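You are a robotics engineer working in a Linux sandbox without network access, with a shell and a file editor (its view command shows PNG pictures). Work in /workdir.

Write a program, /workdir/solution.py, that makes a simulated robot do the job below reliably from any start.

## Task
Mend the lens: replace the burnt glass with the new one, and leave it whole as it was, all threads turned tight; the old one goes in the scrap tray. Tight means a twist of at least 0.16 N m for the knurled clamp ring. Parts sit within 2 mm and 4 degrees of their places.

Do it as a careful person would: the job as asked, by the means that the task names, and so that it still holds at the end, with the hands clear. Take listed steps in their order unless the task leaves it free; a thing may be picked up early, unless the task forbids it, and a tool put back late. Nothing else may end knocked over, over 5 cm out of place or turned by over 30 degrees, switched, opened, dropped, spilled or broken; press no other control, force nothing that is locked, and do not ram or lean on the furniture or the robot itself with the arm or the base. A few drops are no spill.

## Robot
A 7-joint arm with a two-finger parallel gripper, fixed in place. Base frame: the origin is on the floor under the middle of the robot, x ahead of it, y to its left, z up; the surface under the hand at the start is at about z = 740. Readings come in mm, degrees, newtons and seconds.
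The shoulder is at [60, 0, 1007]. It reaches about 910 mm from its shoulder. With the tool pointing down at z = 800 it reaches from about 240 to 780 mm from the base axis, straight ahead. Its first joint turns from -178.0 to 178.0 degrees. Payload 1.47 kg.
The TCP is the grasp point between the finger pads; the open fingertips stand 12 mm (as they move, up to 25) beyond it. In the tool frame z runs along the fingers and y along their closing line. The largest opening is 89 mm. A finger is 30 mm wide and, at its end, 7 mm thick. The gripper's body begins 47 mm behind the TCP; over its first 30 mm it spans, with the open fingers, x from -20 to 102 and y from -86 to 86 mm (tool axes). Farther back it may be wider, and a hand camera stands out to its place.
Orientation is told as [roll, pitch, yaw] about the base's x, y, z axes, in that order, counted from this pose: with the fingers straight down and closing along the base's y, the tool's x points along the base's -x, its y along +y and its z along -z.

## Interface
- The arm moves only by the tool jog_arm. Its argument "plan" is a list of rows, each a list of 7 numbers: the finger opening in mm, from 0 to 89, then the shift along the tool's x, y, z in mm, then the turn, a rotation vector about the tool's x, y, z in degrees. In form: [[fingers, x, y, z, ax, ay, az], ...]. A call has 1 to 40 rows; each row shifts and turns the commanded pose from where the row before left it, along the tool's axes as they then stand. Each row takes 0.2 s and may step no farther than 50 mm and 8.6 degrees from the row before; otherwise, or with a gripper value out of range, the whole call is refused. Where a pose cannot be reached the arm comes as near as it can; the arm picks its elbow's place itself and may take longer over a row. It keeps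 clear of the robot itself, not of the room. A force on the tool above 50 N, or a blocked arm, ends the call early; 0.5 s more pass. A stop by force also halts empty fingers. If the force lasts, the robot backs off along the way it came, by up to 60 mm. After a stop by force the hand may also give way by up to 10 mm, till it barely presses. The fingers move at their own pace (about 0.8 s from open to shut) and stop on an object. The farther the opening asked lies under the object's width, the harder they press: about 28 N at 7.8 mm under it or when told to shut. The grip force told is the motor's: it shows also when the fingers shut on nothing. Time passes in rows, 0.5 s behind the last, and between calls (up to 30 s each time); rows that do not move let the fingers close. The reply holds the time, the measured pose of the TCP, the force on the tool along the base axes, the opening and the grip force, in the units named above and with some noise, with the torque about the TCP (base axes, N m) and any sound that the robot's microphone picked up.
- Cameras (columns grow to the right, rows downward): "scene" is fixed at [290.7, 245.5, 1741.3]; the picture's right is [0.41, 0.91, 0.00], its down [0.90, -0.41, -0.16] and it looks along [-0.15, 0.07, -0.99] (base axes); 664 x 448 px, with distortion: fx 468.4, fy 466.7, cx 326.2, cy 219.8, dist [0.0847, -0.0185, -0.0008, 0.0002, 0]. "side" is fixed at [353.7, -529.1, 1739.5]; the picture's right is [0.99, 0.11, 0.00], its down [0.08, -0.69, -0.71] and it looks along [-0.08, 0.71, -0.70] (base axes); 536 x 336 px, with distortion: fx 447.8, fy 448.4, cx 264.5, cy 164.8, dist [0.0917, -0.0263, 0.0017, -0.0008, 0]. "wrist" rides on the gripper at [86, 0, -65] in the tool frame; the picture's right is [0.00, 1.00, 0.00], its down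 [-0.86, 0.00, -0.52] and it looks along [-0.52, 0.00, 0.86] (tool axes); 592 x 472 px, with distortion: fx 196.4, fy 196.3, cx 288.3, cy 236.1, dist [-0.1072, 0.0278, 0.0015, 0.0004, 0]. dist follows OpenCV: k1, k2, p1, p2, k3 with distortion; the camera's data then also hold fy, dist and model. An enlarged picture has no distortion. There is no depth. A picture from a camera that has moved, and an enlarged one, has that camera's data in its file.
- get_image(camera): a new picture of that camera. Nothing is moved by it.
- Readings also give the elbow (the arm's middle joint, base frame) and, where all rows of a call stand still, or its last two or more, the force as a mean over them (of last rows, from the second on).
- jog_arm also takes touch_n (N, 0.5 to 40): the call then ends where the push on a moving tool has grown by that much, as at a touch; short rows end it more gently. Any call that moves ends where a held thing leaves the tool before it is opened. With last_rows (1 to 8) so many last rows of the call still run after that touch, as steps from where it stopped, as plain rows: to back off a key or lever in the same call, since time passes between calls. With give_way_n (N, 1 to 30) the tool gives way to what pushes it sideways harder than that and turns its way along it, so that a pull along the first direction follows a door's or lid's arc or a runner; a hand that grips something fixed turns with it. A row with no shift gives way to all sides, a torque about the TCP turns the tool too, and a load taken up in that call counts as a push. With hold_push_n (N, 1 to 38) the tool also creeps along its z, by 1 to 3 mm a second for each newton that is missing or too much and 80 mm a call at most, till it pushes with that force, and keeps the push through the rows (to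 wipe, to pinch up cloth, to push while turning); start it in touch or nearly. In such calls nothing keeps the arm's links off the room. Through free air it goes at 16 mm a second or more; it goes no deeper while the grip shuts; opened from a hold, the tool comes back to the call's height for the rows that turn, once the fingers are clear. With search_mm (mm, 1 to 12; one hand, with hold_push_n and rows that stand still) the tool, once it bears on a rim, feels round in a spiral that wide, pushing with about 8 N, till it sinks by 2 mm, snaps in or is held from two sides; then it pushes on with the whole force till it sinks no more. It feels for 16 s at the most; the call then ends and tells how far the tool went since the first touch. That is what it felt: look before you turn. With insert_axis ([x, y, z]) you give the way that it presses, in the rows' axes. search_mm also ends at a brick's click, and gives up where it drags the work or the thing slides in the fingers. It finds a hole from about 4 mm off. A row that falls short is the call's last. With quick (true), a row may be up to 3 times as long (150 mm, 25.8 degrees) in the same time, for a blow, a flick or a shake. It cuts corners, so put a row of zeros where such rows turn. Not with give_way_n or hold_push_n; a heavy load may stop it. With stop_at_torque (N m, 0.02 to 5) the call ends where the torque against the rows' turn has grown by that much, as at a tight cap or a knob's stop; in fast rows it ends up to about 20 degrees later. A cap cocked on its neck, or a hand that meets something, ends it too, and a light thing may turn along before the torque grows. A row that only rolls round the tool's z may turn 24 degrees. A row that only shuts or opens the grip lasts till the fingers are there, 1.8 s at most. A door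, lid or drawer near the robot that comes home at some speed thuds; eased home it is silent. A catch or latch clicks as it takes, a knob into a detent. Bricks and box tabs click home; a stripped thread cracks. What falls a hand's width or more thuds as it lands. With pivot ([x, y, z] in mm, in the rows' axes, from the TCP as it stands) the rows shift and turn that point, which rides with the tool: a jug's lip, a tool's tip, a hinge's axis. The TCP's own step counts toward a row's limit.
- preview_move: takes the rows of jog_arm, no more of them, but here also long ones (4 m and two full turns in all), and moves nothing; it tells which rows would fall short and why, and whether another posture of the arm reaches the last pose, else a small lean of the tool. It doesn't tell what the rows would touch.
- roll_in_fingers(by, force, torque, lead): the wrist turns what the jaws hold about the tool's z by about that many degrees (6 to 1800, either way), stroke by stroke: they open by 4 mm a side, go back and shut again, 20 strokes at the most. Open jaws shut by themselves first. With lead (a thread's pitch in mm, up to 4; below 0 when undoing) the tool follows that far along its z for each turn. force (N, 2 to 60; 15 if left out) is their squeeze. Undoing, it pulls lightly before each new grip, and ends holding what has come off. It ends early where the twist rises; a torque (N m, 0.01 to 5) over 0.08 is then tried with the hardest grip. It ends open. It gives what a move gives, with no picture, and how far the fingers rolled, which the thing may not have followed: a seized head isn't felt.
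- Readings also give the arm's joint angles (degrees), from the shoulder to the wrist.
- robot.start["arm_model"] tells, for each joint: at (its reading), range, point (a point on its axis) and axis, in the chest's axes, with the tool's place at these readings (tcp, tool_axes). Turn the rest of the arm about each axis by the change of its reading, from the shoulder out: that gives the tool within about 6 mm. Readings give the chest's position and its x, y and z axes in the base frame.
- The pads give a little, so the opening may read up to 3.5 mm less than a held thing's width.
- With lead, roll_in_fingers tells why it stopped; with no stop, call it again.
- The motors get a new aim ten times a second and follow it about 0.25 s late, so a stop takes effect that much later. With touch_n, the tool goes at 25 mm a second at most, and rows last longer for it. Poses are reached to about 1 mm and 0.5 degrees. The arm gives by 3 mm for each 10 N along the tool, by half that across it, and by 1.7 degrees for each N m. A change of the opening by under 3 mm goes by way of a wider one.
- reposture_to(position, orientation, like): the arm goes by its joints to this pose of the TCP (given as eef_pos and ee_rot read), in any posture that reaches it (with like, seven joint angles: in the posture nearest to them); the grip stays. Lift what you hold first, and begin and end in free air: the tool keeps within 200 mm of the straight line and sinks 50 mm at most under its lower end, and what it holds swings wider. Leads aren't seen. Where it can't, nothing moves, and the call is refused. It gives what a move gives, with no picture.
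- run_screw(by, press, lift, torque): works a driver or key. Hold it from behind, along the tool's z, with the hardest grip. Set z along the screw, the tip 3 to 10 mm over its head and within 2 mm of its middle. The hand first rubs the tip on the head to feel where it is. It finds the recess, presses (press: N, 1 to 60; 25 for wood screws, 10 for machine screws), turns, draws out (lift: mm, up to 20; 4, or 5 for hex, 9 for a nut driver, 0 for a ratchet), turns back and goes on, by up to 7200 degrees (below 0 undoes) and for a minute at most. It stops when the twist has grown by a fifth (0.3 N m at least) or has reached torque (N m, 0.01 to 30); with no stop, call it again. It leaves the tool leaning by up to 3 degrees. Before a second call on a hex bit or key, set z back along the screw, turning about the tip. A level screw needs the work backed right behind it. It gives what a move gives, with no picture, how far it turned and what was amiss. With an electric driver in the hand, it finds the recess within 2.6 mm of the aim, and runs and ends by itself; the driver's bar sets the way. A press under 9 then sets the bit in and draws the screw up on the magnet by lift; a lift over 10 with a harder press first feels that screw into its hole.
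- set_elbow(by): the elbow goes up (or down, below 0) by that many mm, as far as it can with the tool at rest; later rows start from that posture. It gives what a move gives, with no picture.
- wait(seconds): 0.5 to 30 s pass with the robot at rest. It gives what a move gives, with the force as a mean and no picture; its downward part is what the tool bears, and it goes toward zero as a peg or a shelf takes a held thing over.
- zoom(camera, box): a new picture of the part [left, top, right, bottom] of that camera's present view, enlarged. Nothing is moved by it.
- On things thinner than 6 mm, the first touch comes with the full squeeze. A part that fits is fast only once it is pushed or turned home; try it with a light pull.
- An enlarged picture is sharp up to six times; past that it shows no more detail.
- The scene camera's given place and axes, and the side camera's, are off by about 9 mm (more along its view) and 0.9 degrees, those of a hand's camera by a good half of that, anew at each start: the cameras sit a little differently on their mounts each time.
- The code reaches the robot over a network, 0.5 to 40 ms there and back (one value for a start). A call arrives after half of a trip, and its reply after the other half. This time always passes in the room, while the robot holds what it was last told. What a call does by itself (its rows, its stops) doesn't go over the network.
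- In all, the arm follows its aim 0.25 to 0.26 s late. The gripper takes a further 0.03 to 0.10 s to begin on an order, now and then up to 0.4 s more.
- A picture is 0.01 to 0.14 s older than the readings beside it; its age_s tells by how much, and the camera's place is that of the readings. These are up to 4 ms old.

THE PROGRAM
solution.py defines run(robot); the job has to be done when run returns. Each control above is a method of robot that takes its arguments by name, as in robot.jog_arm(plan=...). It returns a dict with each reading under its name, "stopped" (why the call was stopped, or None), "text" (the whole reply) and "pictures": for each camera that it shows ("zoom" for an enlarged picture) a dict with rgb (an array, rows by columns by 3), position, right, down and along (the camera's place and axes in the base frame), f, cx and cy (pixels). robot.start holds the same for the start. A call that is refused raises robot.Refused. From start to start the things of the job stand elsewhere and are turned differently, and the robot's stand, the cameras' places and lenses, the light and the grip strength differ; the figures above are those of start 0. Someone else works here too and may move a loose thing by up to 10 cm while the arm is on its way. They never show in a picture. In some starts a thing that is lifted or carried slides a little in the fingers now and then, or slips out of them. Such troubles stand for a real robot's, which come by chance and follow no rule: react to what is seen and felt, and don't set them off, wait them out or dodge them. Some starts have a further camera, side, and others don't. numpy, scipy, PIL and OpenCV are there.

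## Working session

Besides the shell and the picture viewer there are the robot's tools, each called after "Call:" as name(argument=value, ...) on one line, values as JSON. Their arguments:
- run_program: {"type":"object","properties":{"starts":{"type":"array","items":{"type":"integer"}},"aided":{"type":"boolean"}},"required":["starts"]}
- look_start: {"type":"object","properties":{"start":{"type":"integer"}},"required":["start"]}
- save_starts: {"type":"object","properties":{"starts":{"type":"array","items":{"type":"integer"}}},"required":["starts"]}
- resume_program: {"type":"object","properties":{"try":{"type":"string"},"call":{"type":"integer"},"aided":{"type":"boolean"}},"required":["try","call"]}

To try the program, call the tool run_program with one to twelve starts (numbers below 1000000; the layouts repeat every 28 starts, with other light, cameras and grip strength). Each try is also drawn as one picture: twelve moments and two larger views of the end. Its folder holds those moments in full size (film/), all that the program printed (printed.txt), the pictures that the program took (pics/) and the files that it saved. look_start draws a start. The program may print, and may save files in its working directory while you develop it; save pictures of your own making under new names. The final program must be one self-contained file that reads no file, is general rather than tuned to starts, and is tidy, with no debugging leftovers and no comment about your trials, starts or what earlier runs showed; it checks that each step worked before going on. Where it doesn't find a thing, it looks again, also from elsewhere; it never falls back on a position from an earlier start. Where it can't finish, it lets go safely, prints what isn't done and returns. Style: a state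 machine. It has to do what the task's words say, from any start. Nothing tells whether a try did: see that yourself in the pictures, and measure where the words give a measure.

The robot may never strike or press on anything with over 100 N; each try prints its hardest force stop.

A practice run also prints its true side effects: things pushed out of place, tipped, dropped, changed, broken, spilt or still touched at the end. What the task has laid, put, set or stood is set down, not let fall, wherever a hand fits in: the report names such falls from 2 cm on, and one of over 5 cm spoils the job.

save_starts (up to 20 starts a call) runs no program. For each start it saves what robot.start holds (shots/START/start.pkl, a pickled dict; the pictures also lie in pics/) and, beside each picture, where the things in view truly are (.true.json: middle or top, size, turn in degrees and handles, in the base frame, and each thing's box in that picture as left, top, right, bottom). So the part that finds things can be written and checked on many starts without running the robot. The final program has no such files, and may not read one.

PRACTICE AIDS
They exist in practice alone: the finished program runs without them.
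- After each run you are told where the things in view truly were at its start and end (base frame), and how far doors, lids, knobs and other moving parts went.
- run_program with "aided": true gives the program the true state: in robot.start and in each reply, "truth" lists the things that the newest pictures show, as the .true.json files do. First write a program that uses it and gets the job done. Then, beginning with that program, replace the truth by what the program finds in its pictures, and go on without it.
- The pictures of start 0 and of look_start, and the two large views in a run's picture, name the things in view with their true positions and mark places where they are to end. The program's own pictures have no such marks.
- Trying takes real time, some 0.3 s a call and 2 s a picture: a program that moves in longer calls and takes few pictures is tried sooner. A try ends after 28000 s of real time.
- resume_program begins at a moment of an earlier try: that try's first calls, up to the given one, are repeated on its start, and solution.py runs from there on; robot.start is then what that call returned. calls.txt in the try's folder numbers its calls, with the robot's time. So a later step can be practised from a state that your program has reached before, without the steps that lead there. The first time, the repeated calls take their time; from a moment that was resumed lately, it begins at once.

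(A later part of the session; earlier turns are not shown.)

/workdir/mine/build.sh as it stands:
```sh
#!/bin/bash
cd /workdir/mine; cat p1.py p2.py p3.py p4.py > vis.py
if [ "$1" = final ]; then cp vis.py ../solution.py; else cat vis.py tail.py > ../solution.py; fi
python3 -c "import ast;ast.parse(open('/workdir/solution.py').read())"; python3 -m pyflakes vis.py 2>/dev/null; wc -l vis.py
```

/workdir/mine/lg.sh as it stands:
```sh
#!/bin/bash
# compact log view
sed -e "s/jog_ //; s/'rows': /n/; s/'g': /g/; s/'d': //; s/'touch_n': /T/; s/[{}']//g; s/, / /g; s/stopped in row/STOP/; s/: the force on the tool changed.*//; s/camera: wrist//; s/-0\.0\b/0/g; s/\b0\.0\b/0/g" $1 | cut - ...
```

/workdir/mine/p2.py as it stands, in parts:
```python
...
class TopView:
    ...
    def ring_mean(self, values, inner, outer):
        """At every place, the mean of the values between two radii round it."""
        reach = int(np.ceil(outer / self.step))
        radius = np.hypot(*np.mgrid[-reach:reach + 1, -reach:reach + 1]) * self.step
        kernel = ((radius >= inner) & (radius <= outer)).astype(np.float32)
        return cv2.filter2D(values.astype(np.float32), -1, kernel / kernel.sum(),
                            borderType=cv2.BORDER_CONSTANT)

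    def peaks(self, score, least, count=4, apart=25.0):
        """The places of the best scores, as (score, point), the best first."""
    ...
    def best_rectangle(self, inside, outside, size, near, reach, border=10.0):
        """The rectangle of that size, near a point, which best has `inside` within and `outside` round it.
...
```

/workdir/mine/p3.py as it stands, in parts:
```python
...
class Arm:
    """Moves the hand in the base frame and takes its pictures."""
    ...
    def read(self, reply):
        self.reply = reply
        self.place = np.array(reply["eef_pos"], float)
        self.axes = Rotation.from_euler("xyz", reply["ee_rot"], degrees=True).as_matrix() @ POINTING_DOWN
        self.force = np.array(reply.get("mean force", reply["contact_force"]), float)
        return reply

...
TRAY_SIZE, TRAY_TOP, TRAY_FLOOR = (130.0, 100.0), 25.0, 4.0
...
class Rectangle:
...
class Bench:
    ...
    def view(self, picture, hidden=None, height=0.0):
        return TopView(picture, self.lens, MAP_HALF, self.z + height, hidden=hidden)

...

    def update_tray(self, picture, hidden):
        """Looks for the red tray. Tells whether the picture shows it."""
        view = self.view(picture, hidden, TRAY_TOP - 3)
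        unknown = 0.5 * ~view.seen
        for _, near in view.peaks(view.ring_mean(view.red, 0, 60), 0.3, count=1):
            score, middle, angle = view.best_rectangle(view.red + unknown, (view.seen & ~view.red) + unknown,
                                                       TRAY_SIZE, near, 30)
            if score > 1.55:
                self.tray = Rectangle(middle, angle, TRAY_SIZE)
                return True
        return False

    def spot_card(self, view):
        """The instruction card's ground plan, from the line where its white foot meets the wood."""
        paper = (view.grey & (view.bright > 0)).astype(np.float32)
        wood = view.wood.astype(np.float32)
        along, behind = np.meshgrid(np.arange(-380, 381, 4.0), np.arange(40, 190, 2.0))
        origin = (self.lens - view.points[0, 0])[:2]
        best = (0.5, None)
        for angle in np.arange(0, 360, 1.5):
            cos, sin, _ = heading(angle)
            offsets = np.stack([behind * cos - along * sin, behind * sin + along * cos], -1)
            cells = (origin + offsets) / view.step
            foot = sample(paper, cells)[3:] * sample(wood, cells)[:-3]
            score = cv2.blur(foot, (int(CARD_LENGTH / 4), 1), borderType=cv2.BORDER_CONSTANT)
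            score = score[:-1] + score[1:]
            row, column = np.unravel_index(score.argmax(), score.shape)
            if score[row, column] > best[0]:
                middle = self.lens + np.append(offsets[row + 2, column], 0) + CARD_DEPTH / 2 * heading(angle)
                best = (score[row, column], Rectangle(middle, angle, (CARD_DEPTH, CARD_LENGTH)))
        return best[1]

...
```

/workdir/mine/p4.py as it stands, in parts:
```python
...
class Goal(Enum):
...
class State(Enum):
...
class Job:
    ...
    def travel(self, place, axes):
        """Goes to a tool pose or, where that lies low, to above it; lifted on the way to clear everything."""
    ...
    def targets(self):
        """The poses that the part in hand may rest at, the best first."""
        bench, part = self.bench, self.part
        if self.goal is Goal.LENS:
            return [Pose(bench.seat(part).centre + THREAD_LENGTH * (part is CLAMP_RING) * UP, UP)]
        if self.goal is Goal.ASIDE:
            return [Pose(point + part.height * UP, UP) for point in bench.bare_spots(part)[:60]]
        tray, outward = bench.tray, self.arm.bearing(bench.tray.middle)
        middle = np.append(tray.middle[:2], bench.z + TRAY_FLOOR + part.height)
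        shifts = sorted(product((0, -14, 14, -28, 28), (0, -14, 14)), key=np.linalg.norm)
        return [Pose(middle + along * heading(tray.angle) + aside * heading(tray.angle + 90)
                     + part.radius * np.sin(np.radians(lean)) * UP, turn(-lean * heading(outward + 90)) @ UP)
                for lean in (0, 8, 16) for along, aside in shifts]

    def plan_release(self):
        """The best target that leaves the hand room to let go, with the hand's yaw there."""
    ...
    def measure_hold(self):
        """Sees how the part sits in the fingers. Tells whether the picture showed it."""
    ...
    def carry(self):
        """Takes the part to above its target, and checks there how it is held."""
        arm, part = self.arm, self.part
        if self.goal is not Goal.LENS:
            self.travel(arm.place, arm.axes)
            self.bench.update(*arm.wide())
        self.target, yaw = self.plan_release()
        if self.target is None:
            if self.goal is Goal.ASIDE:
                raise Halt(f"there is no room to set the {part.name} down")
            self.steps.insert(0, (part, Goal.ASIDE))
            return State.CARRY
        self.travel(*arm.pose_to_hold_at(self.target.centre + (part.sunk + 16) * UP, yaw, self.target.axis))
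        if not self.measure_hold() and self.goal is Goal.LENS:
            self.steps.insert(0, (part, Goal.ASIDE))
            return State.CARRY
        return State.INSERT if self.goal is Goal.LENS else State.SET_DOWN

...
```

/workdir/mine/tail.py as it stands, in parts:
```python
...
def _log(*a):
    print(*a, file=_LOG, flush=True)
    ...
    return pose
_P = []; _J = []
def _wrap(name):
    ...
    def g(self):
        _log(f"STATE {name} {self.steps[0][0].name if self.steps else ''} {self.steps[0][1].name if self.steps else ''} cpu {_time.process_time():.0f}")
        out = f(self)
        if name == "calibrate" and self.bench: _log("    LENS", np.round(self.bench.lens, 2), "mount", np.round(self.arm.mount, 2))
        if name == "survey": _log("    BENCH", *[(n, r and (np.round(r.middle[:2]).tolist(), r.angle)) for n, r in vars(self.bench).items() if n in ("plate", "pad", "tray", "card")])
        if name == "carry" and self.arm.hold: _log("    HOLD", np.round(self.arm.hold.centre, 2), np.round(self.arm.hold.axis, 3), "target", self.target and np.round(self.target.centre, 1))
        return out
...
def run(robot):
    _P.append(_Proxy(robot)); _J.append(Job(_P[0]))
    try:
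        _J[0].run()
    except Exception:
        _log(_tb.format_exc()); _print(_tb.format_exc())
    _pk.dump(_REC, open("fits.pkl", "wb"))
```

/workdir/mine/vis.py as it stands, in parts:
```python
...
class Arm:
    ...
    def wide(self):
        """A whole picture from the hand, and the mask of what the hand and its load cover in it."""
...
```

View /workdir/runs/012_start28/film.png

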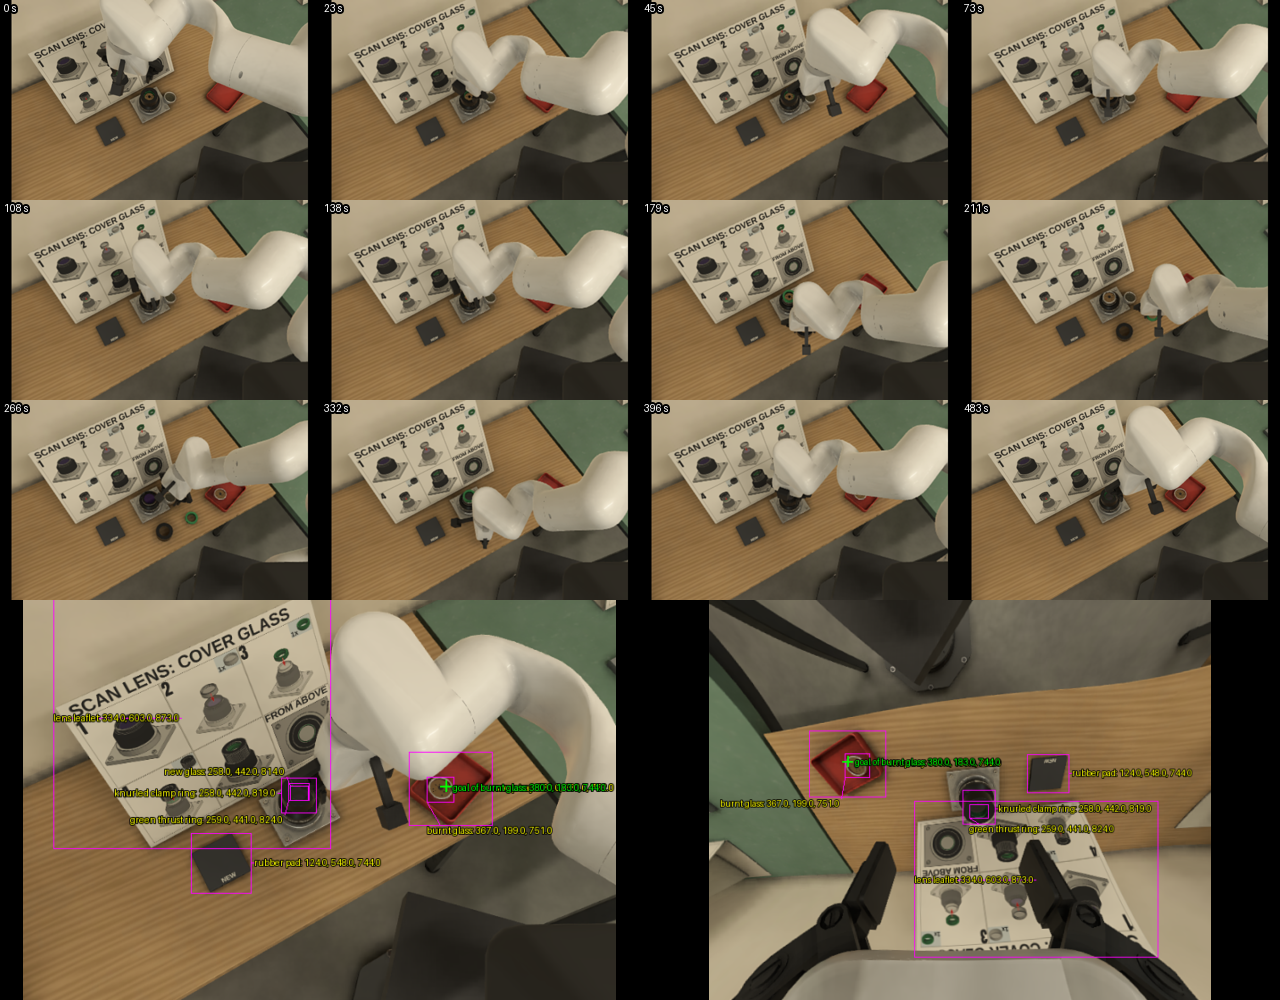

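```bash
cd /workdir; mine/lg.sh runs/012_start28/log.txt 170 | sed -n '201,400p' | grep -v " n1 g\(60\|74\)" | grep -v " n2 g\(60\|74\)"
```

```text
  139 n16 g60.0 [108.3 141.5 19.0 -5.4 13.1 14.9] t260.2 p[313.1 365.6 811.6] r[3.9 13.9 -28.7] F[0.1 0.3 0.1] Mz0.01 w59.8 g0.0 j7 -115.2 
  140 zoom  box: [221 199 360 310]
    FIT new glass top [302.76 375.89 759.75] tilt 14.3 sup 0.98 like True dguess [-0.3  0.7  0.5] cpu 0.1 err [-0.6  0.2 -0.5] ttilt 15
STATE grasp new glass LENS cpu 21
  142 n3 g60.0 [1.4 0.7 24.1 0.1 -0.1 0] t262.5 p[307.2 371.1 788.5] r[3.8 13.9 -28.7] F[-0.4 -0.4 0.5] Mz0.0 w59.8 g0.1 j7 -114.3 
  145 T4.0 n5 g60.0 [-0.4 0 14.5 -0.2 0.2 -0.2] t265.5 p[305.5 373.9 774.5] r[3.9 13.9 -28.7] F[0.4 -0.3 -0.1] Mz0.01 w59.8 g0.0 j7 -113.9 
  147 n4 g0.0 [0 0 0 0 0 0] t268.0 p[306.0 373.0 774.6] r[3.6 13.6 -28.5] F[-0.23 0.03 0.13] Mz0.02 w45.9 g27.9 j7 -113.5 
  148 T7.0 n9 g0.0 [1.9 0.5 -7.8 0 0 0] t270.4 p[306.4 373.2 783.8] r[3.5 13.6 -28.5] F[-0.1 -0.8 -0.6] Mz-0.03 w45.9 g27.3 j7 -113.3 
      TRUTH new glass [302.0 377.0 753.0] -> [302.0 377.0 762.0] tilt 15 yaw -122.0
STATE carry new glass LENS cpu 22
  149 n13 g0.0 [90.2 40.7 -60.5 3.6 -13.8 0] t273.6 p[259.3 441.4 857.1] r[0.1 -0.2 -29.3] F[0.1 -0.35 -0.28] Mz0.01 w45.9 g27.7 j7 -79.6 
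      TRUTH new glass [302.0 377.0 762.0] -> [259.0 442.0 835.0] tilt 0 yaw -122.0
  150 zoom  box: [199 216 385 364]
    FIT new glass top [259.47 441.61 841.82] tilt 0.1 sup 0.86 like True dguess [ 0.6 -0.1  0.2] cpu 0.3 err [ 0.5 -0.4 -0.7] ttilt 0
    HOLD [1.000e-02 2.400e-01 1.528e+01] [-0.004  0.003 -1.   ] target [258.1 441.9 820.9]
STATE insert new glass LENS cpu 22
  151 n2 g0.0 [1.3 -0.5 13.4 -0.1 0 0] t274.9 p[256.9 441.9 842.4] r[0 -0.2 -29.2] F[0.1 0.1 0.4] Mz0.04 w45.9 g27.7 j7 -78.5 
      TRUTH new glass [259.0 442.0 835.0] -> [257.0 442.0 820.0] tilt 0 yaw -122.0
  152 n1 g0.0 [-1.0 0.3 -1.3 -0.2 0 0.1] t275.7 p[258.3 442.3 844.0] r[0.1 -0.2 -29.3] F[-0.3 0.4 -0.3] Mz0.0 w45.9 g27.4 j7 -78.7 
      TRUTH new glass [257.0 442.0 820.0] -> [258.0 442.0 822.0] tilt 0 yaw -122.0
  153 n1 g0.0 [0 -0.7 0.3 -0.1 0 0] t276.4 p[257.1 441.9 843.8] r[0.1 -0.2 -29.3] F[0.8 0 -0.8] Mz0.01 w45.9 g28.4 j7 -78.6 
  154 n1 g0.0 [-0.9 0.2 0.1 -0.1 0 0] t277.2 p[258.4 441.3 843.8] r[0.1 -0.2 -29.3] F[-0.4 0.4 -0.1] Mz-0.02 w45.9 g27.7 j7 -78.8 
  155 n1 g0.0 [0.6 0.1 0.1 -0.1 0 0] t277.9 p[258.3 441.2 843.8] r[0.8 -0.2 -29.3] F[0.3 0.8 -1.1] Mz0.01 w45.9 g27.5 j7 -78.7 
  156 n1 g0.0 [0.5 0.2 0.1 0.6 0 0] t278.6 p[258.0 442.1 843.6] r[0.1 -0.2 -29.3] F[0.5 -0.6 0.3] Mz0.0 w45.9 g27.8 j7 -78.6 
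  157 T4.0 n11 g0.0 [0 0 10.5 0 0 0] t281.1 p[257.8 442.1 835.7] r[0.1 -0.2 -29.3] F[-0.3 0 0] Mz-0.01 w45.9 g27.7 j7 -78.1 STOP 10
      TRUTH new glass [258.0 442.0 821.0] -> [258.0 442.0 814.0] tilt 0 yaw -122.0
  159 n6 g60.0 [0 0 -38.5 0 0 0] t284.1 p[257.8 442.3 874.0] r[0 -0.2 -29.3] F[-0.1 -0.1 0.1] Mz0.0 w60.0 g0.0 j7 -80.1 
STATE check new glass LENS cpu 22
  160 zoom  box: [222 198 361 309]
    FIT new glass top [257.6  442.22 820.86] tilt 0.5 sup 0.90 like True dguess [-0.4 -0.1  0.4] cpu 0.1 err [-0.4  0.2 -0.6] ttilt 0
PRINT The new glass is fitted to the lens.
STATE approach thrust ring LENS cpu 22
  162 n15 g60.0 [-69.4 -145.4 65.5 0.1 -0.2 0] t288.7 p[249.1 280.9 809.7] r[0.1 -0.2 -29.3] F[-0.5 0.2 0.5] Mz0.03 w60.0 g0.2 j7 -98.3 
  163 zoom  box: [221 196 360 307]
    FIT thrust ring top [247.88 281.75 755.39] tilt 0.3 sup 0.93 like True dguess [0.1 0.6 0.2] cpu 0.1 err [-0.1  0.7  0.9] ttilt 0
STATE grasp thrust ring LENS cpu 22
  165 n3 g60.0 [1.7 0.2 24.6 0.3 -0.1 0] t291.0 p[246.9 282.1 785.8] r[-0.4 -0.6 -29.3] F[0.2 -0.7 -0.4] Mz-0.02 w60.0 g0.0 j7 -94.7 
  169 T4.0 n5 g60.0 [0.4 -0.1 14.1 -0.1 -0.1 0.1] t294.8 p[247.4 282.1 771.0] r[-0.3 -0.2 -29.2] F[0 0.4 -0.2] Mz0.01 w60.0 g0.1 j7 -93.7 
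  171 n4 g0.0 [0 0 0 0 0 0] t297.2 p[247.6 281.9 771.7] r[-0.1 -0.4 -29.6] F[0.12 0.03 0.08] Mz-0.01 w45.3 g27.5 j7 -93.0 
  172 T7.0 n9 g0.0 [-0.1 0 -8.0 0 0 0] t299.6 p[247.7 280.7 779.9] r[-0.1 -0.4 -29.7] F[0.7 -0.3 -0.2] Mz0.02 w45.3 g27.6 j7 -94.5 
      TRUTH green thrust ring [248.0 281.0 748.0] -> [248.0 280.0 756.0] tilt 0 yaw -41.0
STATE carry thrust ring LENS cpu 22
  173 n19 g0.0 [70.5 145.1 -88.7 -0.2 0.3 0] t304.1 p[256.9 443.8 867.4] r[0.2 -0.1 -29.6] F[0.14 -0.04 -0.03] Mz0.01 w45.3 g27.9 j7 -79.2 
      TRUTH green thrust ring [248.0 280.0 756.0] -> [257.0 443.0 843.0] tilt 0 yaw -41.0
  174 zoom  box: [200 217 384 363]
    FIT thrust ring top [257.41 443.84 850.91] tilt 0.1 sup 0.85 like True dguess [ 0.3  0.1 -0.2] cpu 0.2 err [0.4 0.8 0.4] ttilt 0
    HOLD [-0.39  0.23 16.49] [-0.001  0.003 -1.   ] target [258.1 441.9 830.9]
STATE insert thrust ring LENS cpu 23
  175 n2 g0.0 [-1.6 -1.4 12.5 0 0 0] t305.3 p[257.4 441.1 856.6] r[0.2 -0.1 -29.6] F[0.5 0 0.2] Mz-0.01 w45.3 g27.8 j7 -79.0 
      TRUTH green thrust ring [257.0 443.0 843.0] -> [258.0 441.0 832.0] tilt 0 yaw -41.0
  176 n1 g0.0 [0.2 0.8 1.7 0 0 0] t306.0 p[257.2 442.1 854.5] r[0.2 -0.1 -29.6] F[0 -0.9 -0.8] Mz-0.03 w45.3 g27.8 j7 -78.7 
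      TRUTH green thrust ring [258.0 441.0 832.0] -> [258.0 442.0 830.0] tilt 0 yaw -41.0
  177 n1 g0.0 [-0.5 0 -0.4 0 0 0] t306.8 p[258.6 442.6 855.6] r[0.2 -0.1 -29.6] F[0.6 -0.2 -0.4] Mz0.02 w45.3 g27.4 j7 -78.8 
  178 n1 g0.0 [0.5 -1.1 0.7 0 0 0] t307.5 p[257.3 442.1 854.6] r[0.2 -0.1 -29.6] F[0.4 -0.7 -0.3] Mz0.03 w45.3 g27.3 j7 -78.7 
  179 T4.0 n11 g0.0 [0 0 10.5 0 0 0] t309.8 p[257.9 441.3 847.8] r[0.2 -0.1 -29.6] F[0.9 -0.2 1.3] Mz0.02 w45.3 g27.7 j7 -78.4 STOP 9
      TRUTH green thrust ring [258.0 442.0 830.0] -> [259.0 441.0 824.0] tilt 0 yaw -41.0
  181 n6 g60.0 [0 0 -37.5 0 0 0] t312.7 p[257.6 441.3 885.6] r[0 0.2 -29.6] F[0.3 -0.2 -0.1] Mz0.02 w60.4 g0.1 j7 -80.8 
STATE check thrust ring LENS cpu 23
  182 zoom  box: [223 199 361 309]
    FIT thrust ring top [258.31 441.37 830.98] tilt 0.6 sup 0.90 like True dguess [-0.1  0.  -0.3] cpu 0.1 err [-0.7  0.3 -0.5] ttilt 0
PRINT The thrust ring is fitted to the lens.
STATE approach clamp ring LENS cpu 23
  184 n13 g74.0 [25.3 -116.6 62.5 0 -0.5 15.0] t317.4 p[168.0 361.4 822.5] r[0 -0.4 -44.6] F[0.4 0.8 0.4] Mz-0.02 w73.4 g0.1 j7 -63.6 
  185 zoom  box: [212 187 372 314]
    FIT clamp ring top [168.28 361.94 771.76] tilt 0.3 sup 0.81 like True dguess [ 0.1 -0.1  0.2] cpu 0.1 err [ 0.3 -0.1 -0.2] ttilt 0
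STATE grasp clamp ring LENS cpu 23
  186 n7 g74.0 [0.5 0.7 -0.7 0.3 0.1 30.0] t319.5 p[169.6 363.0 823.2] r[0 -0.1 -74.6] F[-0.02 -0.05 -0.13] Mz0.01 w73.4 g0.1 j7 -34.2 
  188 n3 g74.0 [-0.6 -1.4 24.0 0.1 -0.2 0.1] t321.6 p[167.3 361.5 799.8] r[-0.1 -0.1 -74.5] F[-0.5 -0.1 -0.4] Mz0.01 w73.4 g0.1 j7 -31.0 
  192 T4.0 n9 g74.0 [0.4 0.3 26.0 0 0.3 -0.4] t326.2 p[169.1 361.4 773.4] r[0 -0.1 -74.5] F[-0.1 -0.1 0.1] Mz0.01 w73.4 g0.0 j7 -26.5 
  195 n4 g0.0 [0 0 0 0 0 0] t329.5 p[168.5 362.2 772.1] r[-0.6 -0.6 -74.5] F[-0.18 0.08 -0.08] Mz0.04 w59.1 g27.6 j7 -26.3 
  196 T7.0 n9 g0.0 [-0.1 -0.1 -8.0 0 0 0] t331.8 p[168.4 362.0 780.4] r[-0.6 -0.6 -74.5] F[-0.6 0.4 -0.7] Mz0.01 w59.1 g27.7 j7 -27.9 
      TRUTH knurled clamp ring [169.0 362.0 756.0] -> [168.0 362.0 765.0] tilt 0 yaw 142.0
STATE carry clamp ring LENS cpu 23
  197 n17 g0.0 [-29.5 103.5 -104.7 -0.8 -0.6 -90.0] t335.9 p[258.1 441.0 883.7] r[-0.3 -0.5 15.1] F[-0.02 0.27 -0.4] Mz-0.02 w59.1 g27.3 j7 -123.6 
      TRUTH knurled clamp ring [168.0 362.0 765.0] -> [258.0 441.0 868.0] tilt 0 yaw -129.0
  198 zoom  box: [177 212 406 395]
    FIT clamp ring top [258.58 441.38 883.69] tilt 0.3 sup 0.80 like True dguess [0.2 0.6 0.3] cpu 0.2 err [ 0.7  0.4 -0.3] ttilt 0
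    HOLD [-0.56  0.25  0.02] [-0.004 -0.003 -1.   ] target [258.1 441.9 839.9]
STATE insert clamp ring LENS cpu 23
  199 n2 g0.0 [0.4 0.7 18.3 -0.1 0.3 0] t337.1 p[257.6 442.0 865.3] r[-0.4 -0.5 15.0] F[-0.3 0.5 -1.3] Mz-0.01 w59.1 g27.7 j7 -122.3 
      TRUTH knurled clamp ring [258.0 441.0 868.0] -> [258.0 442.0 849.0] tilt 0 yaw -129.0
  200 T4.0 n29 g0.0 [0.2 0.2 28.5 0 0 0] t343.4 p[257.7 441.7 839.8] r[-0.3 -0.4 15.0] F[0.3 -0.3 -0.1] Mz-0.01 w59.1 g27.1 j7 -120.5 STOP 28
      TRUTH knurled clamp ring [258.0 442.0 849.0] -> [258.0 442.0 824.0] tilt 0 yaw -130.0
STATE screw_on clamp ring LENS cpu 23
  201 n1 g0.0 [0 0 1.0 0 0 0] t344.1 p[257.7 441.7 839.8] r[-0.4 -0.4 15.0] F[0.2 -1.0 2.4] Mz-0.02 w59.1 g26.5 j7 -120.4 
  202 stop_at_torque: 0.1 n40 g0.0 [0.8 2.0 0.9 1.4 1.4 200.0] t352.7 p[258.6 441.6 839.0] r[-0.4 -0.5 175.5] F[-3.9 -3.3 3.8] Mz0.02 w59.1 g26.6 j7 71.4 
  204 n26 g74.0 [0.2 -0.2 -0.4 -1.4 -0.4 -200.4] t360.0 p[260.3 442.1 838.3] r[-0.2 -0.1 15.9] F[0.3 0.8 -0.2] Mz-0.04 w73.9 g0.1 j7 -120.3 
  209 n4 g0.0 [0 0 0 0 0 0] t364.8 p[257.7 442.1 839.4] r[-0.3 -0.1 15.8] F[0.1 -0.21 0.26] Mz0.03 w59.1 g27.5 j7 -120.0 
  210 n1 g0.0 [0 0 1.0 0 0 0] t365.5 p[257.7 442.1 839.4] r[-0.3 -0.1 15.8] F[2.6 -0.4 2.6] Mz0.04 w59.1 g27.9 j7 -119.9 
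  211 stop_at_torque: 0.1 n40 g0.0 [-1.2 1.2 0.9 0.3 1.0 200.0] t374.1 p[258.4 442.0 838.6] r[-0.4 -0.1 175.7] F[2.1 -1.0 1.2] Mz0.0 w59.1 g27.4 j7 72.7 
  213 n26 g74.0 [-0.1 0.8 -0.2 -0.6 -0.6 -200.1] t381.0 p[258.9 441.4 839.0] r[0 0.2 15.9] F[0.4 0.1 -0.7] Mz0.03 w74.6 g0.0 j7 -120.6 
  219 n4 g0.0 [0 0 0 0 0 0] t386.5 p[257.7 441.8 838.2] r[0.1 -0.3 15.7] F[0.01 2.31 -0.02] Mz-0.02 w59.1 g27.7 j7 -120.0 
  220 n1 g0.0 [0 0 1.0 0 0 0] t387.2 p[257.7 441.8 838.2] r[0.1 -0.3 15.7] F[0.4 2.9 1.5] Mz-0.01 w59.1 g27.8 j7 -120.0 
  221 stop_at_torque: 0.1 n40 g0.0 [-0.2 1.6 0.9 1.0 -0.3 200.0] t395.8 p[258.5 441.8 837.4] r[-0.1 -0.4 175.5] F[3.5 2.2 -0.2] Mz0.06 w59.1 g27.4 j7 72.7 
  223 n26 g74.0 [0.4 0.5 -0.7 -0.9 0.8 -200.0] t403.1 p[257.6 441.2 837.3] r[-0.2 0.2 15.8] F[1.4 0.1 -0.8] Mz0.02 w73.6 g0.1 j7 -120.4 
  225 n4 g0.0 [0 0 0 0 0 0] t405.6 p[258.3 441.6 837.4] r[0.2 -0.3 15.6] F[-0.06 0.32 0.03] Mz-0.02 w59.6 g27.7 j7 -120.2 
  226 n1 g0.0 [0 0 1.0 0 0 0] t406.3 p[258.3 441.6 837.4] r[0.2 -0.3 15.6] F[0.4 1.1 -0.3] Mz-0.01 w59.6 g27.0 j7 -120.2 
  227 stop_at_torque: 0.1 n40 g0.0 [1.1 -0.2 0.9 1.0 -0.7 200.0] t414.9 p[258.1 442.0 836.5] r[0.3 -0.3 175.8] F[-0.8 0.4 0.4] Mz0.0 w59.6 g27.5 j7 72.6 
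  229 n26 g74.0 [-0.1 0 -0.3 -0.2 0.8 -200.0] t421.8 p[258.3 443.1 836.9] r[0 0 15.8] F[0.8 0.2 -0.1] Mz0.03 w73.4 g0.0 j7 -120.2 
  232 n4 g0.0 [0 0 0 0 0 0] t425.0 p[257.8 441.8 836.6] r[0 0 16.0] F[-0.11 0.21 0.17] Mz0.03 w59.7 g27.3 j7 -120.6 
  233 n1 g0.0 [0 0 1.0 0 0 0] t425.8 p[257.8 441.9 836.6] r[0 0 16.1] F[-2.3 -2.0 2.0] Mz-0.04 w59.7 g27.3 j7 -120.6 
  234 stop_at_torque: 0.1 n40 g0.0 [-0.1 1.2 0.9 0 0 200.0] t434.4 p[258.4 441.9 836.2] r[-0.2 0.1 176.0] F[1.1 2.8 0.1] Mz0.01 w59.7 g27.6 j7 72.6 
  236 n26 g74.0 [0.1 0.4 -0.2 0 -0.4 -199.9] t441.4 p[257.5 440.8 836.5] r[0 0.2 16.1] F[0.7 -0.2 0.3] Mz0.04 w73.4 g0.1 j7 -121.0 
  242 n4 g0.0 [0 0 0 0 0 0] t446.9 p[257.9 441.8 837.3] r[-0.2 0 15.5] F[-0.18 -2.1 0.89] Mz0.02 w59.4 g27.5 j7 -120.0 
  243 n1 g0.0 [0 0 1.0 0 0 0] t447.7 p[257.9 441.8 837.3] r[-0.2 0 15.4] F[-0.6 -3.1 3.9] Mz0.04 w59.4 g27.4 j7 -120.0 
  244 stop_at_torque: 0.1 n40 g0.0 [0 0.9 0.9 0 0.7 200.0] t450.9 p[257.9 442.0 837.1] r[-0.1 0 -43.9] F[0.1 0.4 0.3] Mz-0.15 w59.4 g27.3 j7 -63.2 STOP 14: the torque gre
  245 wait seconds: 0.5 t451.9 p[257.9 442.0 837.1] r[-0.1 0 -43.9] F[-0.26 0.5 0.07] Mz-0.14 w59.4 g27.8 j7 -63.2 
  246 wait seconds: 0.5 t453.0 p[257.9 442.0 837.1] r[-0.1 0 -43.9] F[-0.28 0.16 0.27] Mz-0.17 w59.4 g28.1 j7 -63.2 
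  247 wait seconds: 0.5 t454.0 p[257.9 442.0 837.1] r[-0.1 0 -43.8] F[0.01 0.02 0.1] Mz-0.12 w59.4 g27.5 j7 -63.2 
  248 wait seconds: 0.5 t455.0 p[257.9 442.0 837.1] r[-0.1 0 -43.8] F[0.12 0.02 -0.02] Mz-0.13 w59.4 g27.8 j7 -63.3 
  249 wait seconds: 0.5 t456.1 p[257.9 442.0 837.1] r[-0.1 0 -43.8] F[-0.21 -0.1 0.02] Mz-0.08 w59.4 g27.4 j7 -63.3 
  250 n3 g0.0 [0 0 0 0 0 6.0] t457.2 p[258.0 442.0 837.1] r[-0.1 0 -49.4] F[0.2 -0.8 -0.4] Mz0.21 w59.4 g27.2 j7 -57.9 
  251 wait seconds: 0.5 t458.3 p[258.0 442.0 837.1] r[-0.1 0 -49.4] F[0.74 -0.24 -0.06] Mz0.2 w59.4 g28.1 j7 -57.9 
  252 wait seconds: 0.5 t459.3 p[258.0 442.0 837.1] r[-0.1 0 -49.4] F[0.49 0.02 0.13] Mz0.17 w59.4 g27.7 j7 -57.9 
  253 wait seconds: 0.5 t460.3 p[258.0 442.0 837.1] r[-0.1 0 -49.4] F[0.32 0.28 0.03] Mz0.18 w59.4 g28.1 j7 -57.9 
  254 wait seconds: 0.5 t461.4 p[258.0 442.0 837.1] r[-0.1 0 -49.4] F[0.36 -0.2 -0.06] Mz0.16 w59.4 g28.1 j7 -57.9 
  255 wait seconds: 0.5 t462.4 p[258.0 442.0 837.1] r[-0.1 0 -49.4] F[0.37 -0.02 0.08] Mz0.21 w59.4 g27.6 j7 -57.9 
  256 n3 g0.0 [0 0 0 0 0 4.5] t463.6 p[258.0 442.0 837.0] r[-0.1 0 -53.7] F[0.1 -0.5 0.1] Mz0.23 w59.4 g27.0 j7 -53.8 
  257 wait seconds: 0.5 t464.6 p[258.0 442.0 837.0] r[-0.1 0 -53.7] F[0.05 -0.1 0.14] Mz0.25 w59.4 g27.1 j7 -53.8 
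  258 wait seconds: 0.5 t465.6 p[258.0 442.0 837.0] r[-0.1 0 -53.7] F[-0.1 0.04 0.08] Mz0.21 w59.4 g27.1 j7 -53.8 
  259 wait seconds: 0.5 t466.7 p[258.0 442.0 837.0] r[-0.1 0 -53.7] F[0.04 -0.23 0.13] Mz0.19 w59.4 g28.2 j7 -53.8 
  260 wait seconds: 0.5 t467.7 p[258.0 442.0 837.0] r[-0.1 0 -53.7] F[0.17 -0.51 -0.21] Mz0.25 w59.4 g27.6 j7 -53.8 
  261 wait seconds: 0.5 t468.8 p[258.0 442.0 837.0] r[-0.1 0 -53.7] F[0.24 -0.05 -0.02] Mz0.21 w59.4 g27.4 j7 -53.8 
  262 n1 g0.0 [0 0 0 0 0 2.0] t469.5 p[258.0 442.0 837.0] r[-0.1 0 -55.6] F[-0.4 0.5 0.6] Mz0.3 w59.4 g27.7 j7 -51.9 
  263 wait seconds: 0.5 t470.6 p[258.0 442.0 837.0] r[-0.1 0 -55.6] F[0 -0.28 0.04] Mz0.28 w59.4 g27.4 j7 -51.9 
  264 wait seconds: 0.5 t471.6 p[258.0 442.0 837.0] r[-0.1 0 -55.6] F[0.37 -0.16 0.08] Mz0.25 w59.4 g27.1 j7 -51.9 
  265 wait seconds: 0.5 t472.6 p[258.0 442.0 837.0] r[-0.1 0 -55.6] F[0.25 -0.13 0.23] Mz0.26 w59.4 g28.0 j7 -51.9 
  266 wait seconds: 0.5 t473.7 p[258.0 442.0 837.0] r[-0.1 0 -55.7] F[0.32 0.06 -0.21] Mz0.24 w59.4 g27.6 j7 -51.9 
  267 wait seconds: 0.5 t474.7 p[258.0 442.0 837.0] r[-0.1 0 -55.7] F[0 -0.15 0.28] Mz0.25 w59.4 g27.6 j7 -51.9 
  269 n8 g74.0 [0 0 -51.0 0 0 0] t478.0 p[258.4 442.6 888.5] r[-0.1 0 -56.2] F[0.1 0.2 0] Mz-0.02 w73.5 g0.1 j7 -54.1 
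STATE check clamp ring LENS cpu 24
  270 zoom  box: [212 188 369 314]
    FIT clamp ring top [258.46 441.57 834.67] tilt 0.9 sup 0.79 like True dguess [ 0.3 -0.2 -1.1] cpu 0.1 err [ 0.2 -0.5 -0.3] ttilt 0
PRINT The clamp ring is fitted to the lens.
STATE inspect   cpu 24
  271 n2 g89.0 [0 0 0 0 0 0] t479.3 p[258.4 442.6 888.4] r[-0.1 0 -56.2] F[-0.18 -0.25 -0.19] Mz-0.01 w88.8 g0.1 j7 -54.1 
  272 n15 g89.0 [17.8 -88.0 -136.4 -0.1 -0.1 -95.0] t482.9 p[217.0 351.0 1025.8] r[0.2 0.1 39.0] F[0.22 -0.04 0.2] Mz0.01 w88.8 g0.1 j7 -159.2 
PRINT The lens is mended.
```

```bash
cd /workdir/mine; python3 - <<'E'
s=open('p3.py').read()
a=s.index('    def update_tray('); b=s.index('    def spot_card(')
s=s[:a]+'''    def update_tray(self, picture, hidden):
        """Looks for the tray: it stands where the picture is red at the height of both its foot and its rim."""
        foot, rim = (self.view(picture, hidden, height) for height in (1, TRAY_TOP - 1))
        red = foot.red & rim.red
        other = (foot.seen & ~foot.red) | (rim.seen & ~rim.red)
        unknown = 0.5 * ~(red | other)
        for _, near in rim.peaks(rim.ring_mean(red, 0, 60), 0.3, count=1):
            score, middle, angle = rim.best_rectangle(red + unknown, other + unknown, TRAY_SIZE, near, 30)
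            if score > 1.55:
                self.tray = Rectangle(middle, angle, TRAY_SIZE)

'''+s[b:]
open('p3.py','w').write(s)
s=open('tail.py').read()
s=s.replace('''_P = []; _J = []''','''_P = []; _J = []; _WIDE = []
_wide = Arm.wide
def _w(self):
    picture, hidden = _wide(self)
    _WIDE.append(dict(n=_P[0].n, jpg=cv2.imencode(".png", picture.rgb.astype(np.uint8))[1], pic={k: v for k, v in vars(picture).items() if k != "rgb"}, hidden=cv2.imencode(".png", hidden)[1],
                      truth=dict(_TRUTH), lens=_J[0].bench and _J[0].bench.lens, tcp=(self.place, self.axes)))
    return picture, hidden
Arm.wide = _w''')
s=s.replace('''    _pk.dump(_REC,''','''    _pk.dump(_WIDE, open("wide.pkl", "wb")); _pk.dump(_REC,''')
s=s.replace('''if name == "survey": _log(''','''if name in ("survey", "carry", "search"): _log(''').replace("r.angle))","float(r.angle)))")
open('tail.py','w').write(s)
E
./build.sh; python3 t1.py | sed -e 's/plate.*tray/tray/; s/card.*//'
```

```text
1282 vis.py
start28 survey 3.9s tray [ 3. -0.] 0 
start28 wide 3.5s tray [ 5. -0.] 0 
start28 glasswide 3.0s tray [ 3. -2.] 0 
start29 survey 3.3s tray [-0. -1.] 0 
start29 wide 3.3s tray [ 2. -3.] 0 
start29 glasswide 1.9s tray None 
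start33 survey 3.1s tray [-2. -2.] -1 
start33 wide 2.9s tray [-2. -2.] 0 
start33 glasswide 2.7s tray [-2. -0.] 0 
start34 survey 3.4s tray None 
start34 wide 2.9s tray [-0. -3.] -2 
start34 glasswide 2.7s tray [ 2. -1.] 0 
start35 survey 3.5s tray [ 1. -4.] 2 
start35 wide 3.2s tray [ 1. -2.] 0 
start35 glasswide 3.2s tray ? 
start37 survey 3.3s tray [ 0. -2.] -2 
start37 wide 2.9s tray [ 2. -4.] -1 
start37 glasswide 3.0s tray ? 
start40 survey 3.3s tray [ 1. -3.] 0 
start40 wide 3.2s tray [ 1. -3.] 0 
start40 glasswide 3.3s tray ? 
start41 survey 3.0s tray [ 4. -0.] 0 
start41 wide 3.0s tray [ 2. -0.] 0 
start41 glasswide 3.6s tray [ 4. -0.] 2 
```

```bash
cd /workdir/mine; python3 - <<'E'
s=open('p4.py').read()
s=s.replace('''        if not self.measure_hold() and self.goal is Goal.LENS:
''','''        if self.goal is Goal.TRAY:
            self.bench.update_tray(*arm.wide())
            target, _ = self.plan_release()
            if target is None or np.linalg.norm(target.centre - self.target.centre) > 10:
                return State.CARRY
            self.target = target
        if not self.measure_hold() and self.goal is Goal.LENS:
''')
s=s.replace('''        if self.goal is not Goal.LENS:
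            self.travel(arm.place, arm.axes)''','''        if self.goal is Goal.ASIDE:
            self.travel(arm.place, arm.axes)''')
open('p4.py','w').write(s)
E
./build.sh
```

```text
1288 vis.py
```

Call:
run_program(starts=[29,30,31,32,33,34,35,36], aided=true)

```text
start 29: the program ran to its end; ended at 477 s after 265 calls; force stops 0; side effects: none; picture: runs/013_start29/film.png
truly, at the start (base frame, mm): new glass middle [98.0, 655.0, 752.0], turned 87.0 degrees; green thrust ring middle [223.0, 477.0, 824.0], turned -45.0 degrees; knurled clamp ring middle [223.0, 477.0, 819.0], turned -45.0 degrees; burnt glass middle [223.0, 477.0, 814.0], turned -45.0 degrees; lens scrap top [273.0, 272.0, 744.0], turned -48.0 degrees
truly, at the end (base frame, mm): new glass middle [223.0, 477.0, 814.0], turned 87.0 degrees; green thrust ring middle [223.0, 477.0, 824.0], turned -45.0 degrees; knurled clamp ring middle [223.0, 477.0, 819.0], turned -92.0 degrees; burnt glass middle [275.0, 270.0, 751.0], turned -91.0 degrees; lens scrap top [273.0, 272.0, 744.0], turned -48.0 degrees; scrap tray middle [273.0, 272.0, 752.0], turned -48.0 degrees; lens leaflet middle [353.0, 607.0, 873.0], turned -45.0 degrees; rubber pad middle [88.0, 583.0, 744.0], turned -45.0 degrees
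The clamp ring is set aside.
The thrust ring is set aside.
The burnt glass is laid in the scrap tray.
The new glass is fitted to the lens.
The thrust ring is fitted to the lens.
The clamp ring is fitted to the lens.
The lens is mended.

start 30: the program ran to its end; ended at 492 s after 279 calls; force stops 0; side effects: none; picture: runs/013_start30/film.png
truly, at the start (base frame, mm): new glass middle [259.0, 463.0, 747.0], turned 38.0 degrees; green thrust ring middle [293.0, 548.0, 824.0], turned -45.0 degrees; knurled clamp ring middle [293.0, 548.0, 819.0], turned -45.0 degrees; burnt glass middle [293.0, 548.0, 814.0], turned -45.0 degrees; lens scrap top [375.0, 388.0, 744.0], turned -20.0 degrees; red plug middle [-330.0, 699.0, 747.0], turned 135.0 degrees; rubber pad middle [159.0, 654.0, 744.0], turned -45.0 degrees
truly, at the end (base frame, mm): new glass middle [293.0, 548.0, 814.0], turned 40.0 degrees; green thrust ring middle [293.0, 547.0, 824.0], turned -42.0 degrees; knurled clamp ring middle [293.0, 548.0, 819.0], turned 148.0 degrees; burnt glass middle [372.0, 387.0, 751.0], turned -45.0 degrees; lens scrap top [375.0, 388.0, 744.0], turned -20.0 degrees; scrap tray middle [375.0, 388.0, 752.0], turned -20.0 degrees; lens leaflet middle [445.0, 651.0, 873.0], turned -46.0 degrees; rubber pad middle [159.0, 654.0, 744.0], turned -45.0 degrees
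The clamp ring is set aside.
The thrust ring is set aside.
The burnt glass is laid in the scrap tray.
The new glass is fitted to the lens.
The thrust ring is fitted to the lens.
The clamp ring is fitted to the lens.
The lens is mended.

start 31: the program ran to its end; ended at 505 s after 283 calls; force stops 0; side effects: none; picture: runs/013_start31/film.png
truly, at the start (base frame, mm): new glass middle [249.0, 527.0, 747.0], turned -143.0 degrees; green thrust ring middle [329.0, 583.0, 824.0], turned -45.0 degrees; knurled clamp ring middle [329.0, 583.0, 819.0], turned -45.0 degrees; burnt glass middle [329.0, 583.0, 814.0], turned -45.0 degrees; lens scrap top [447.0, 411.0, 744.0], turned -74.0 degrees
truly, at the end (base frame, mm): new glass middle [329.0, 583.0, 814.0], turned -137.0 degrees; green thrust ring middle [329.0, 582.0, 824.0], turned -39.0 degrees; knurled clamp ring middle [329.0, 583.0, 819.0], turned 151.0 degrees; burnt glass middle [449.0, 408.0, 751.0], turned -45.0 degrees; lens scrap top [447.0, 411.0, 744.0], turned -74.0 degrees; scrap tray middle [447.0, 411.0, 752.0], turned -74.0 degrees; lens leaflet middle [411.0, 762.0, 873.0], turned -43.0 degrees; rubber pad middle [194.0, 689.0, 744.0], turned -45.0 degrees
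The clamp ring is set aside.
The thrust ring is set aside.
The burnt glass is laid in the scrap tray.
The new glass is fitted to the lens.
The thrust ring is fitted to the lens.
The clamp ring is fitted to the lens.
The lens is mended.

start 32: the program ran to its end; ended at 486 s after 262 calls; force stops 0; side effects: none; picture: runs/013_start32/film.png
truly, at the start (base frame, mm): new glass middle [75.0, 453.0, 747.0], turned -168.0 degrees; green thrust ring middle [258.0, 442.0, 824.0], turned -45.0 degrees; knurled clamp ring middle [258.0, 442.0, 819.0], turned -45.0 degrees; burnt glass middle [258.0, 442.0, 814.0], turned -45.0 degrees; lens scrap top [394.0, 177.0, 744.0], turned -20.0 degrees; lens leaflet middle [387.0, 552.0, 873.0], turned -45.0 degrees; scrap tray middle [394.0, 177.0, 752.0], turned -20.0 degrees
truly, at the end (base frame, mm): new glass middle [259.0, 442.0, 814.0], turned -168.0 degrees; green thrust ring middle [259.0, 442.0, 824.0], turned -44.0 degrees; knurled clamp ring middle [258.0, 442.0, 819.0], turned -120.0 degrees; burnt glass middle [393.0, 177.0, 751.0], turned -135.0 degrees; lens scrap top [394.0, 177.0, 744.0], turned -20.0 degrees; lens leaflet middle [387.0, 552.0, 873.0], turned -45.0 degrees; rubber pad middle [124.0, 548.0, 744.0], turned -45.0 degrees; scrap tray middle [394.0, 177.0, 752.0], turned -20.0 degrees
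The clamp ring is set aside.
The thrust ring is set aside.
The burnt glass is laid in the scrap tray.
The new glass is fitted to the lens.
The thrust ring is fitted to the lens.
The clamp ring is fitted to the lens.
The lens is mended.

start 33: the program ran to its end; ended at 499 s after 287 calls; force stops 0; side effects: none; picture: runs/013_start33/film.png
truly, at the start (base frame, mm): new glass middle [438.0, 401.0, 754.0], turned 142.0 degrees; green thrust ring middle [364.0, 407.0, 824.0], turned -45.0 degrees; knurled clamp ring middle [364.0, 407.0, 819.0], turned -45.0 degrees; burnt glass middle [364.0, 407.0, 814.0], turned -45.0 degrees; lens scrap top [506.0, 201.0, 744.0], turned -59.0 degrees; scrap tray middle [506.0, 201.0, 752.0], turned -59.0 degrees; lens leaflet middle [508.0, 533.0, 873.0], turned -45.0 degrees; rubber pad middle [230.0, 513.0, 744.0], turned -45.0 degrees
truly, at the end (base frame, mm): new glass middle [365.0, 406.0, 814.0], turned 128.0 degrees; green thrust ring middle [365.0, 406.0, 824.0], turned -45.0 degrees; knurled clamp ring middle [364.0, 407.0, 819.0], turned 149.0 degrees; burnt glass middle [504.0, 203.0, 751.0], turned -60.0 degrees; lens scrap top [506.0, 201.0, 744.0], turned -59.0 degrees; rubber pad middle [230.0, 513.0, 744.0], turned -45.0 degrees; lens leaflet middle [508.0, 533.0, 873.0], turned -45.0 degrees; scrap tray middle [506.0, 201.0, 752.0], turned -59.0 degrees
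The clamp ring is set aside.
The thrust ring is set aside.
The burnt glass is laid in the scrap tray.
The new glass is set aside.
The new glass is fitted to the lens.
The thrust ring is fitted to the lens.
The clamp ring is fitted to the lens.
The lens is mended.

start 34: the program ran to its end; ended at 485 s after 266 calls; force stops 0; side effects: none; picture: runs/013_start34/film.png
truly, at the start (base frame, mm): new glass middle [509.0, 410.0, 747.0], turned 71.0 degrees; green thrust ring middle [435.0, 548.0, 824.0], turned -45.0 degrees; knurled clamp ring middle [435.0, 548.0, 819.0], turned -45.0 degrees; burnt glass middle [435.0, 548.0, 814.0], turned -45.0 degrees; lens scrap top [671.0, 399.0, 744.0], turned -60.0 degrees
truly, at the end (base frame, mm): new glass middle [436.0, 548.0, 814.0], turned 70.0 degrees; green thrust ring middle [436.0, 548.0, 824.0], turned -52.0 degrees; knurled clamp ring middle [435.0, 548.0, 819.0], turned -35.0 degrees; burnt glass middle [660.0, 390.0, 751.0], turned 165.0 degrees; lens scrap top [671.0, 399.0, 744.0], turned -60.0 degrees; lens leaflet middle [531.0, 703.0, 873.0], turned -42.0 degrees; rubber pad middle [301.0, 654.0, 744.0], turned -45.0 degrees; scrap tray middle [671.0, 399.0, 752.0], turned -60.0 degrees
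The clamp ring is set aside.
The thrust ring is set aside.
The burnt glass is laid in the scrap tray.
The new glass is fitted to the lens.
The thrust ring is fitted to the lens.
The clamp ring is fitted to the lens.
The lens is mended.

start 35: the program ran to its end; ended at 479 s after 265 calls; force stops 0; side effects: none; picture: runs/013_start35/film.png
truly, at the start (base frame, mm): new glass middle [166.0, 688.0, 753.0], turned -46.0 degrees; green thrust ring middle [364.0, 619.0, 824.0], turned -45.0 degrees; knurled clamp ring middle [364.0, 619.0, 819.0], turned -45.0 degrees; burnt glass middle [364.0, 619.0, 814.0], turned -45.0 degrees; lens scrap top [593.0, 417.0, 744.0], turned -56.0 degrees
truly, at the end (base frame, mm): new glass middle [365.0, 619.0, 814.0], turned -46.0 degrees; green thrust ring middle [366.0, 619.0, 824.0], turned -45.0 degrees; knurled clamp ring middle [364.0, 619.0, 819.0], turned 160.0 degrees; burnt glass middle [592.0, 420.0, 751.0], turned -59.0 degrees; lens scrap top [593.0, 417.0, 744.0], turned -56.0 degrees; lens leaflet middle [469.0, 751.0, 873.0], turned -46.0 degrees; rubber pad middle [218.0, 696.0, 744.0], turned -50.0 degrees; scrap tray middle [593.0, 417.0, 752.0], turned -56.0 degrees
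The clamp ring is set aside.
The thrust ring is set aside.
The burnt glass is laid in the scrap tray.
The new glass is fitted to the lens.
The thrust ring is fitted to the lens.
The clamp ring is fitted to the lens.
The lens is mended.

start 36: the program ran to its end; ended at 486 s after 270 calls; force stops 0; side effects: none; picture: runs/013_start36/film.png
truly, at the start (base frame, mm): new glass middle [102.0, 514.0, 747.0], turned -47.0 degrees; green thrust ring middle [364.0, 407.0, 824.0], turned -45.0 degrees; knurled clamp ring middle [364.0, 407.0, 819.0], turned -45.0 degrees; burnt glass middle [364.0, 407.0, 814.0], turned -45.0 degrees; lens scrap top [495.0, 185.0, 744.0], turned -52.0 degrees; rubber pad middle [230.0, 513.0, 744.0], turned -45.0 degrees; red plug middle [-260.0, 558.0, 747.0], turned 135.0 degrees; red lead middle [-205.0, 658.0, 743.0]
truly, at the end (base frame, mm): new glass middle [364.0, 407.0, 814.0], turned -46.0 degrees; green thrust ring middle [364.0, 406.0, 824.0], turned -45.0 degrees; knurled clamp ring middle [364.0, 407.0, 819.0], turned -134.0 degrees; burnt glass middle [494.0, 185.0, 751.0], turned -150.0 degrees; lens scrap top [495.0, 185.0, 744.0], turned -52.0 degrees; lens leaflet middle [515.0, 504.0, 873.0], turned -43.0 degrees; rubber pad middle [230.0, 513.0, 744.0], turned -45.0 degrees; scrap tray middle [495.0, 185.0, 752.0], turned -52.0 degrees
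The clamp ring is set aside.
The thrust ring is set aside.
The burnt glass is laid in the scrap tray.
The new glass is fitted to the lens.
The thrust ring is fitted to the lens.
The clamp ring slipped out of the fingers.
The clamp ring is fitted to the lens.
The lens is mended.
```

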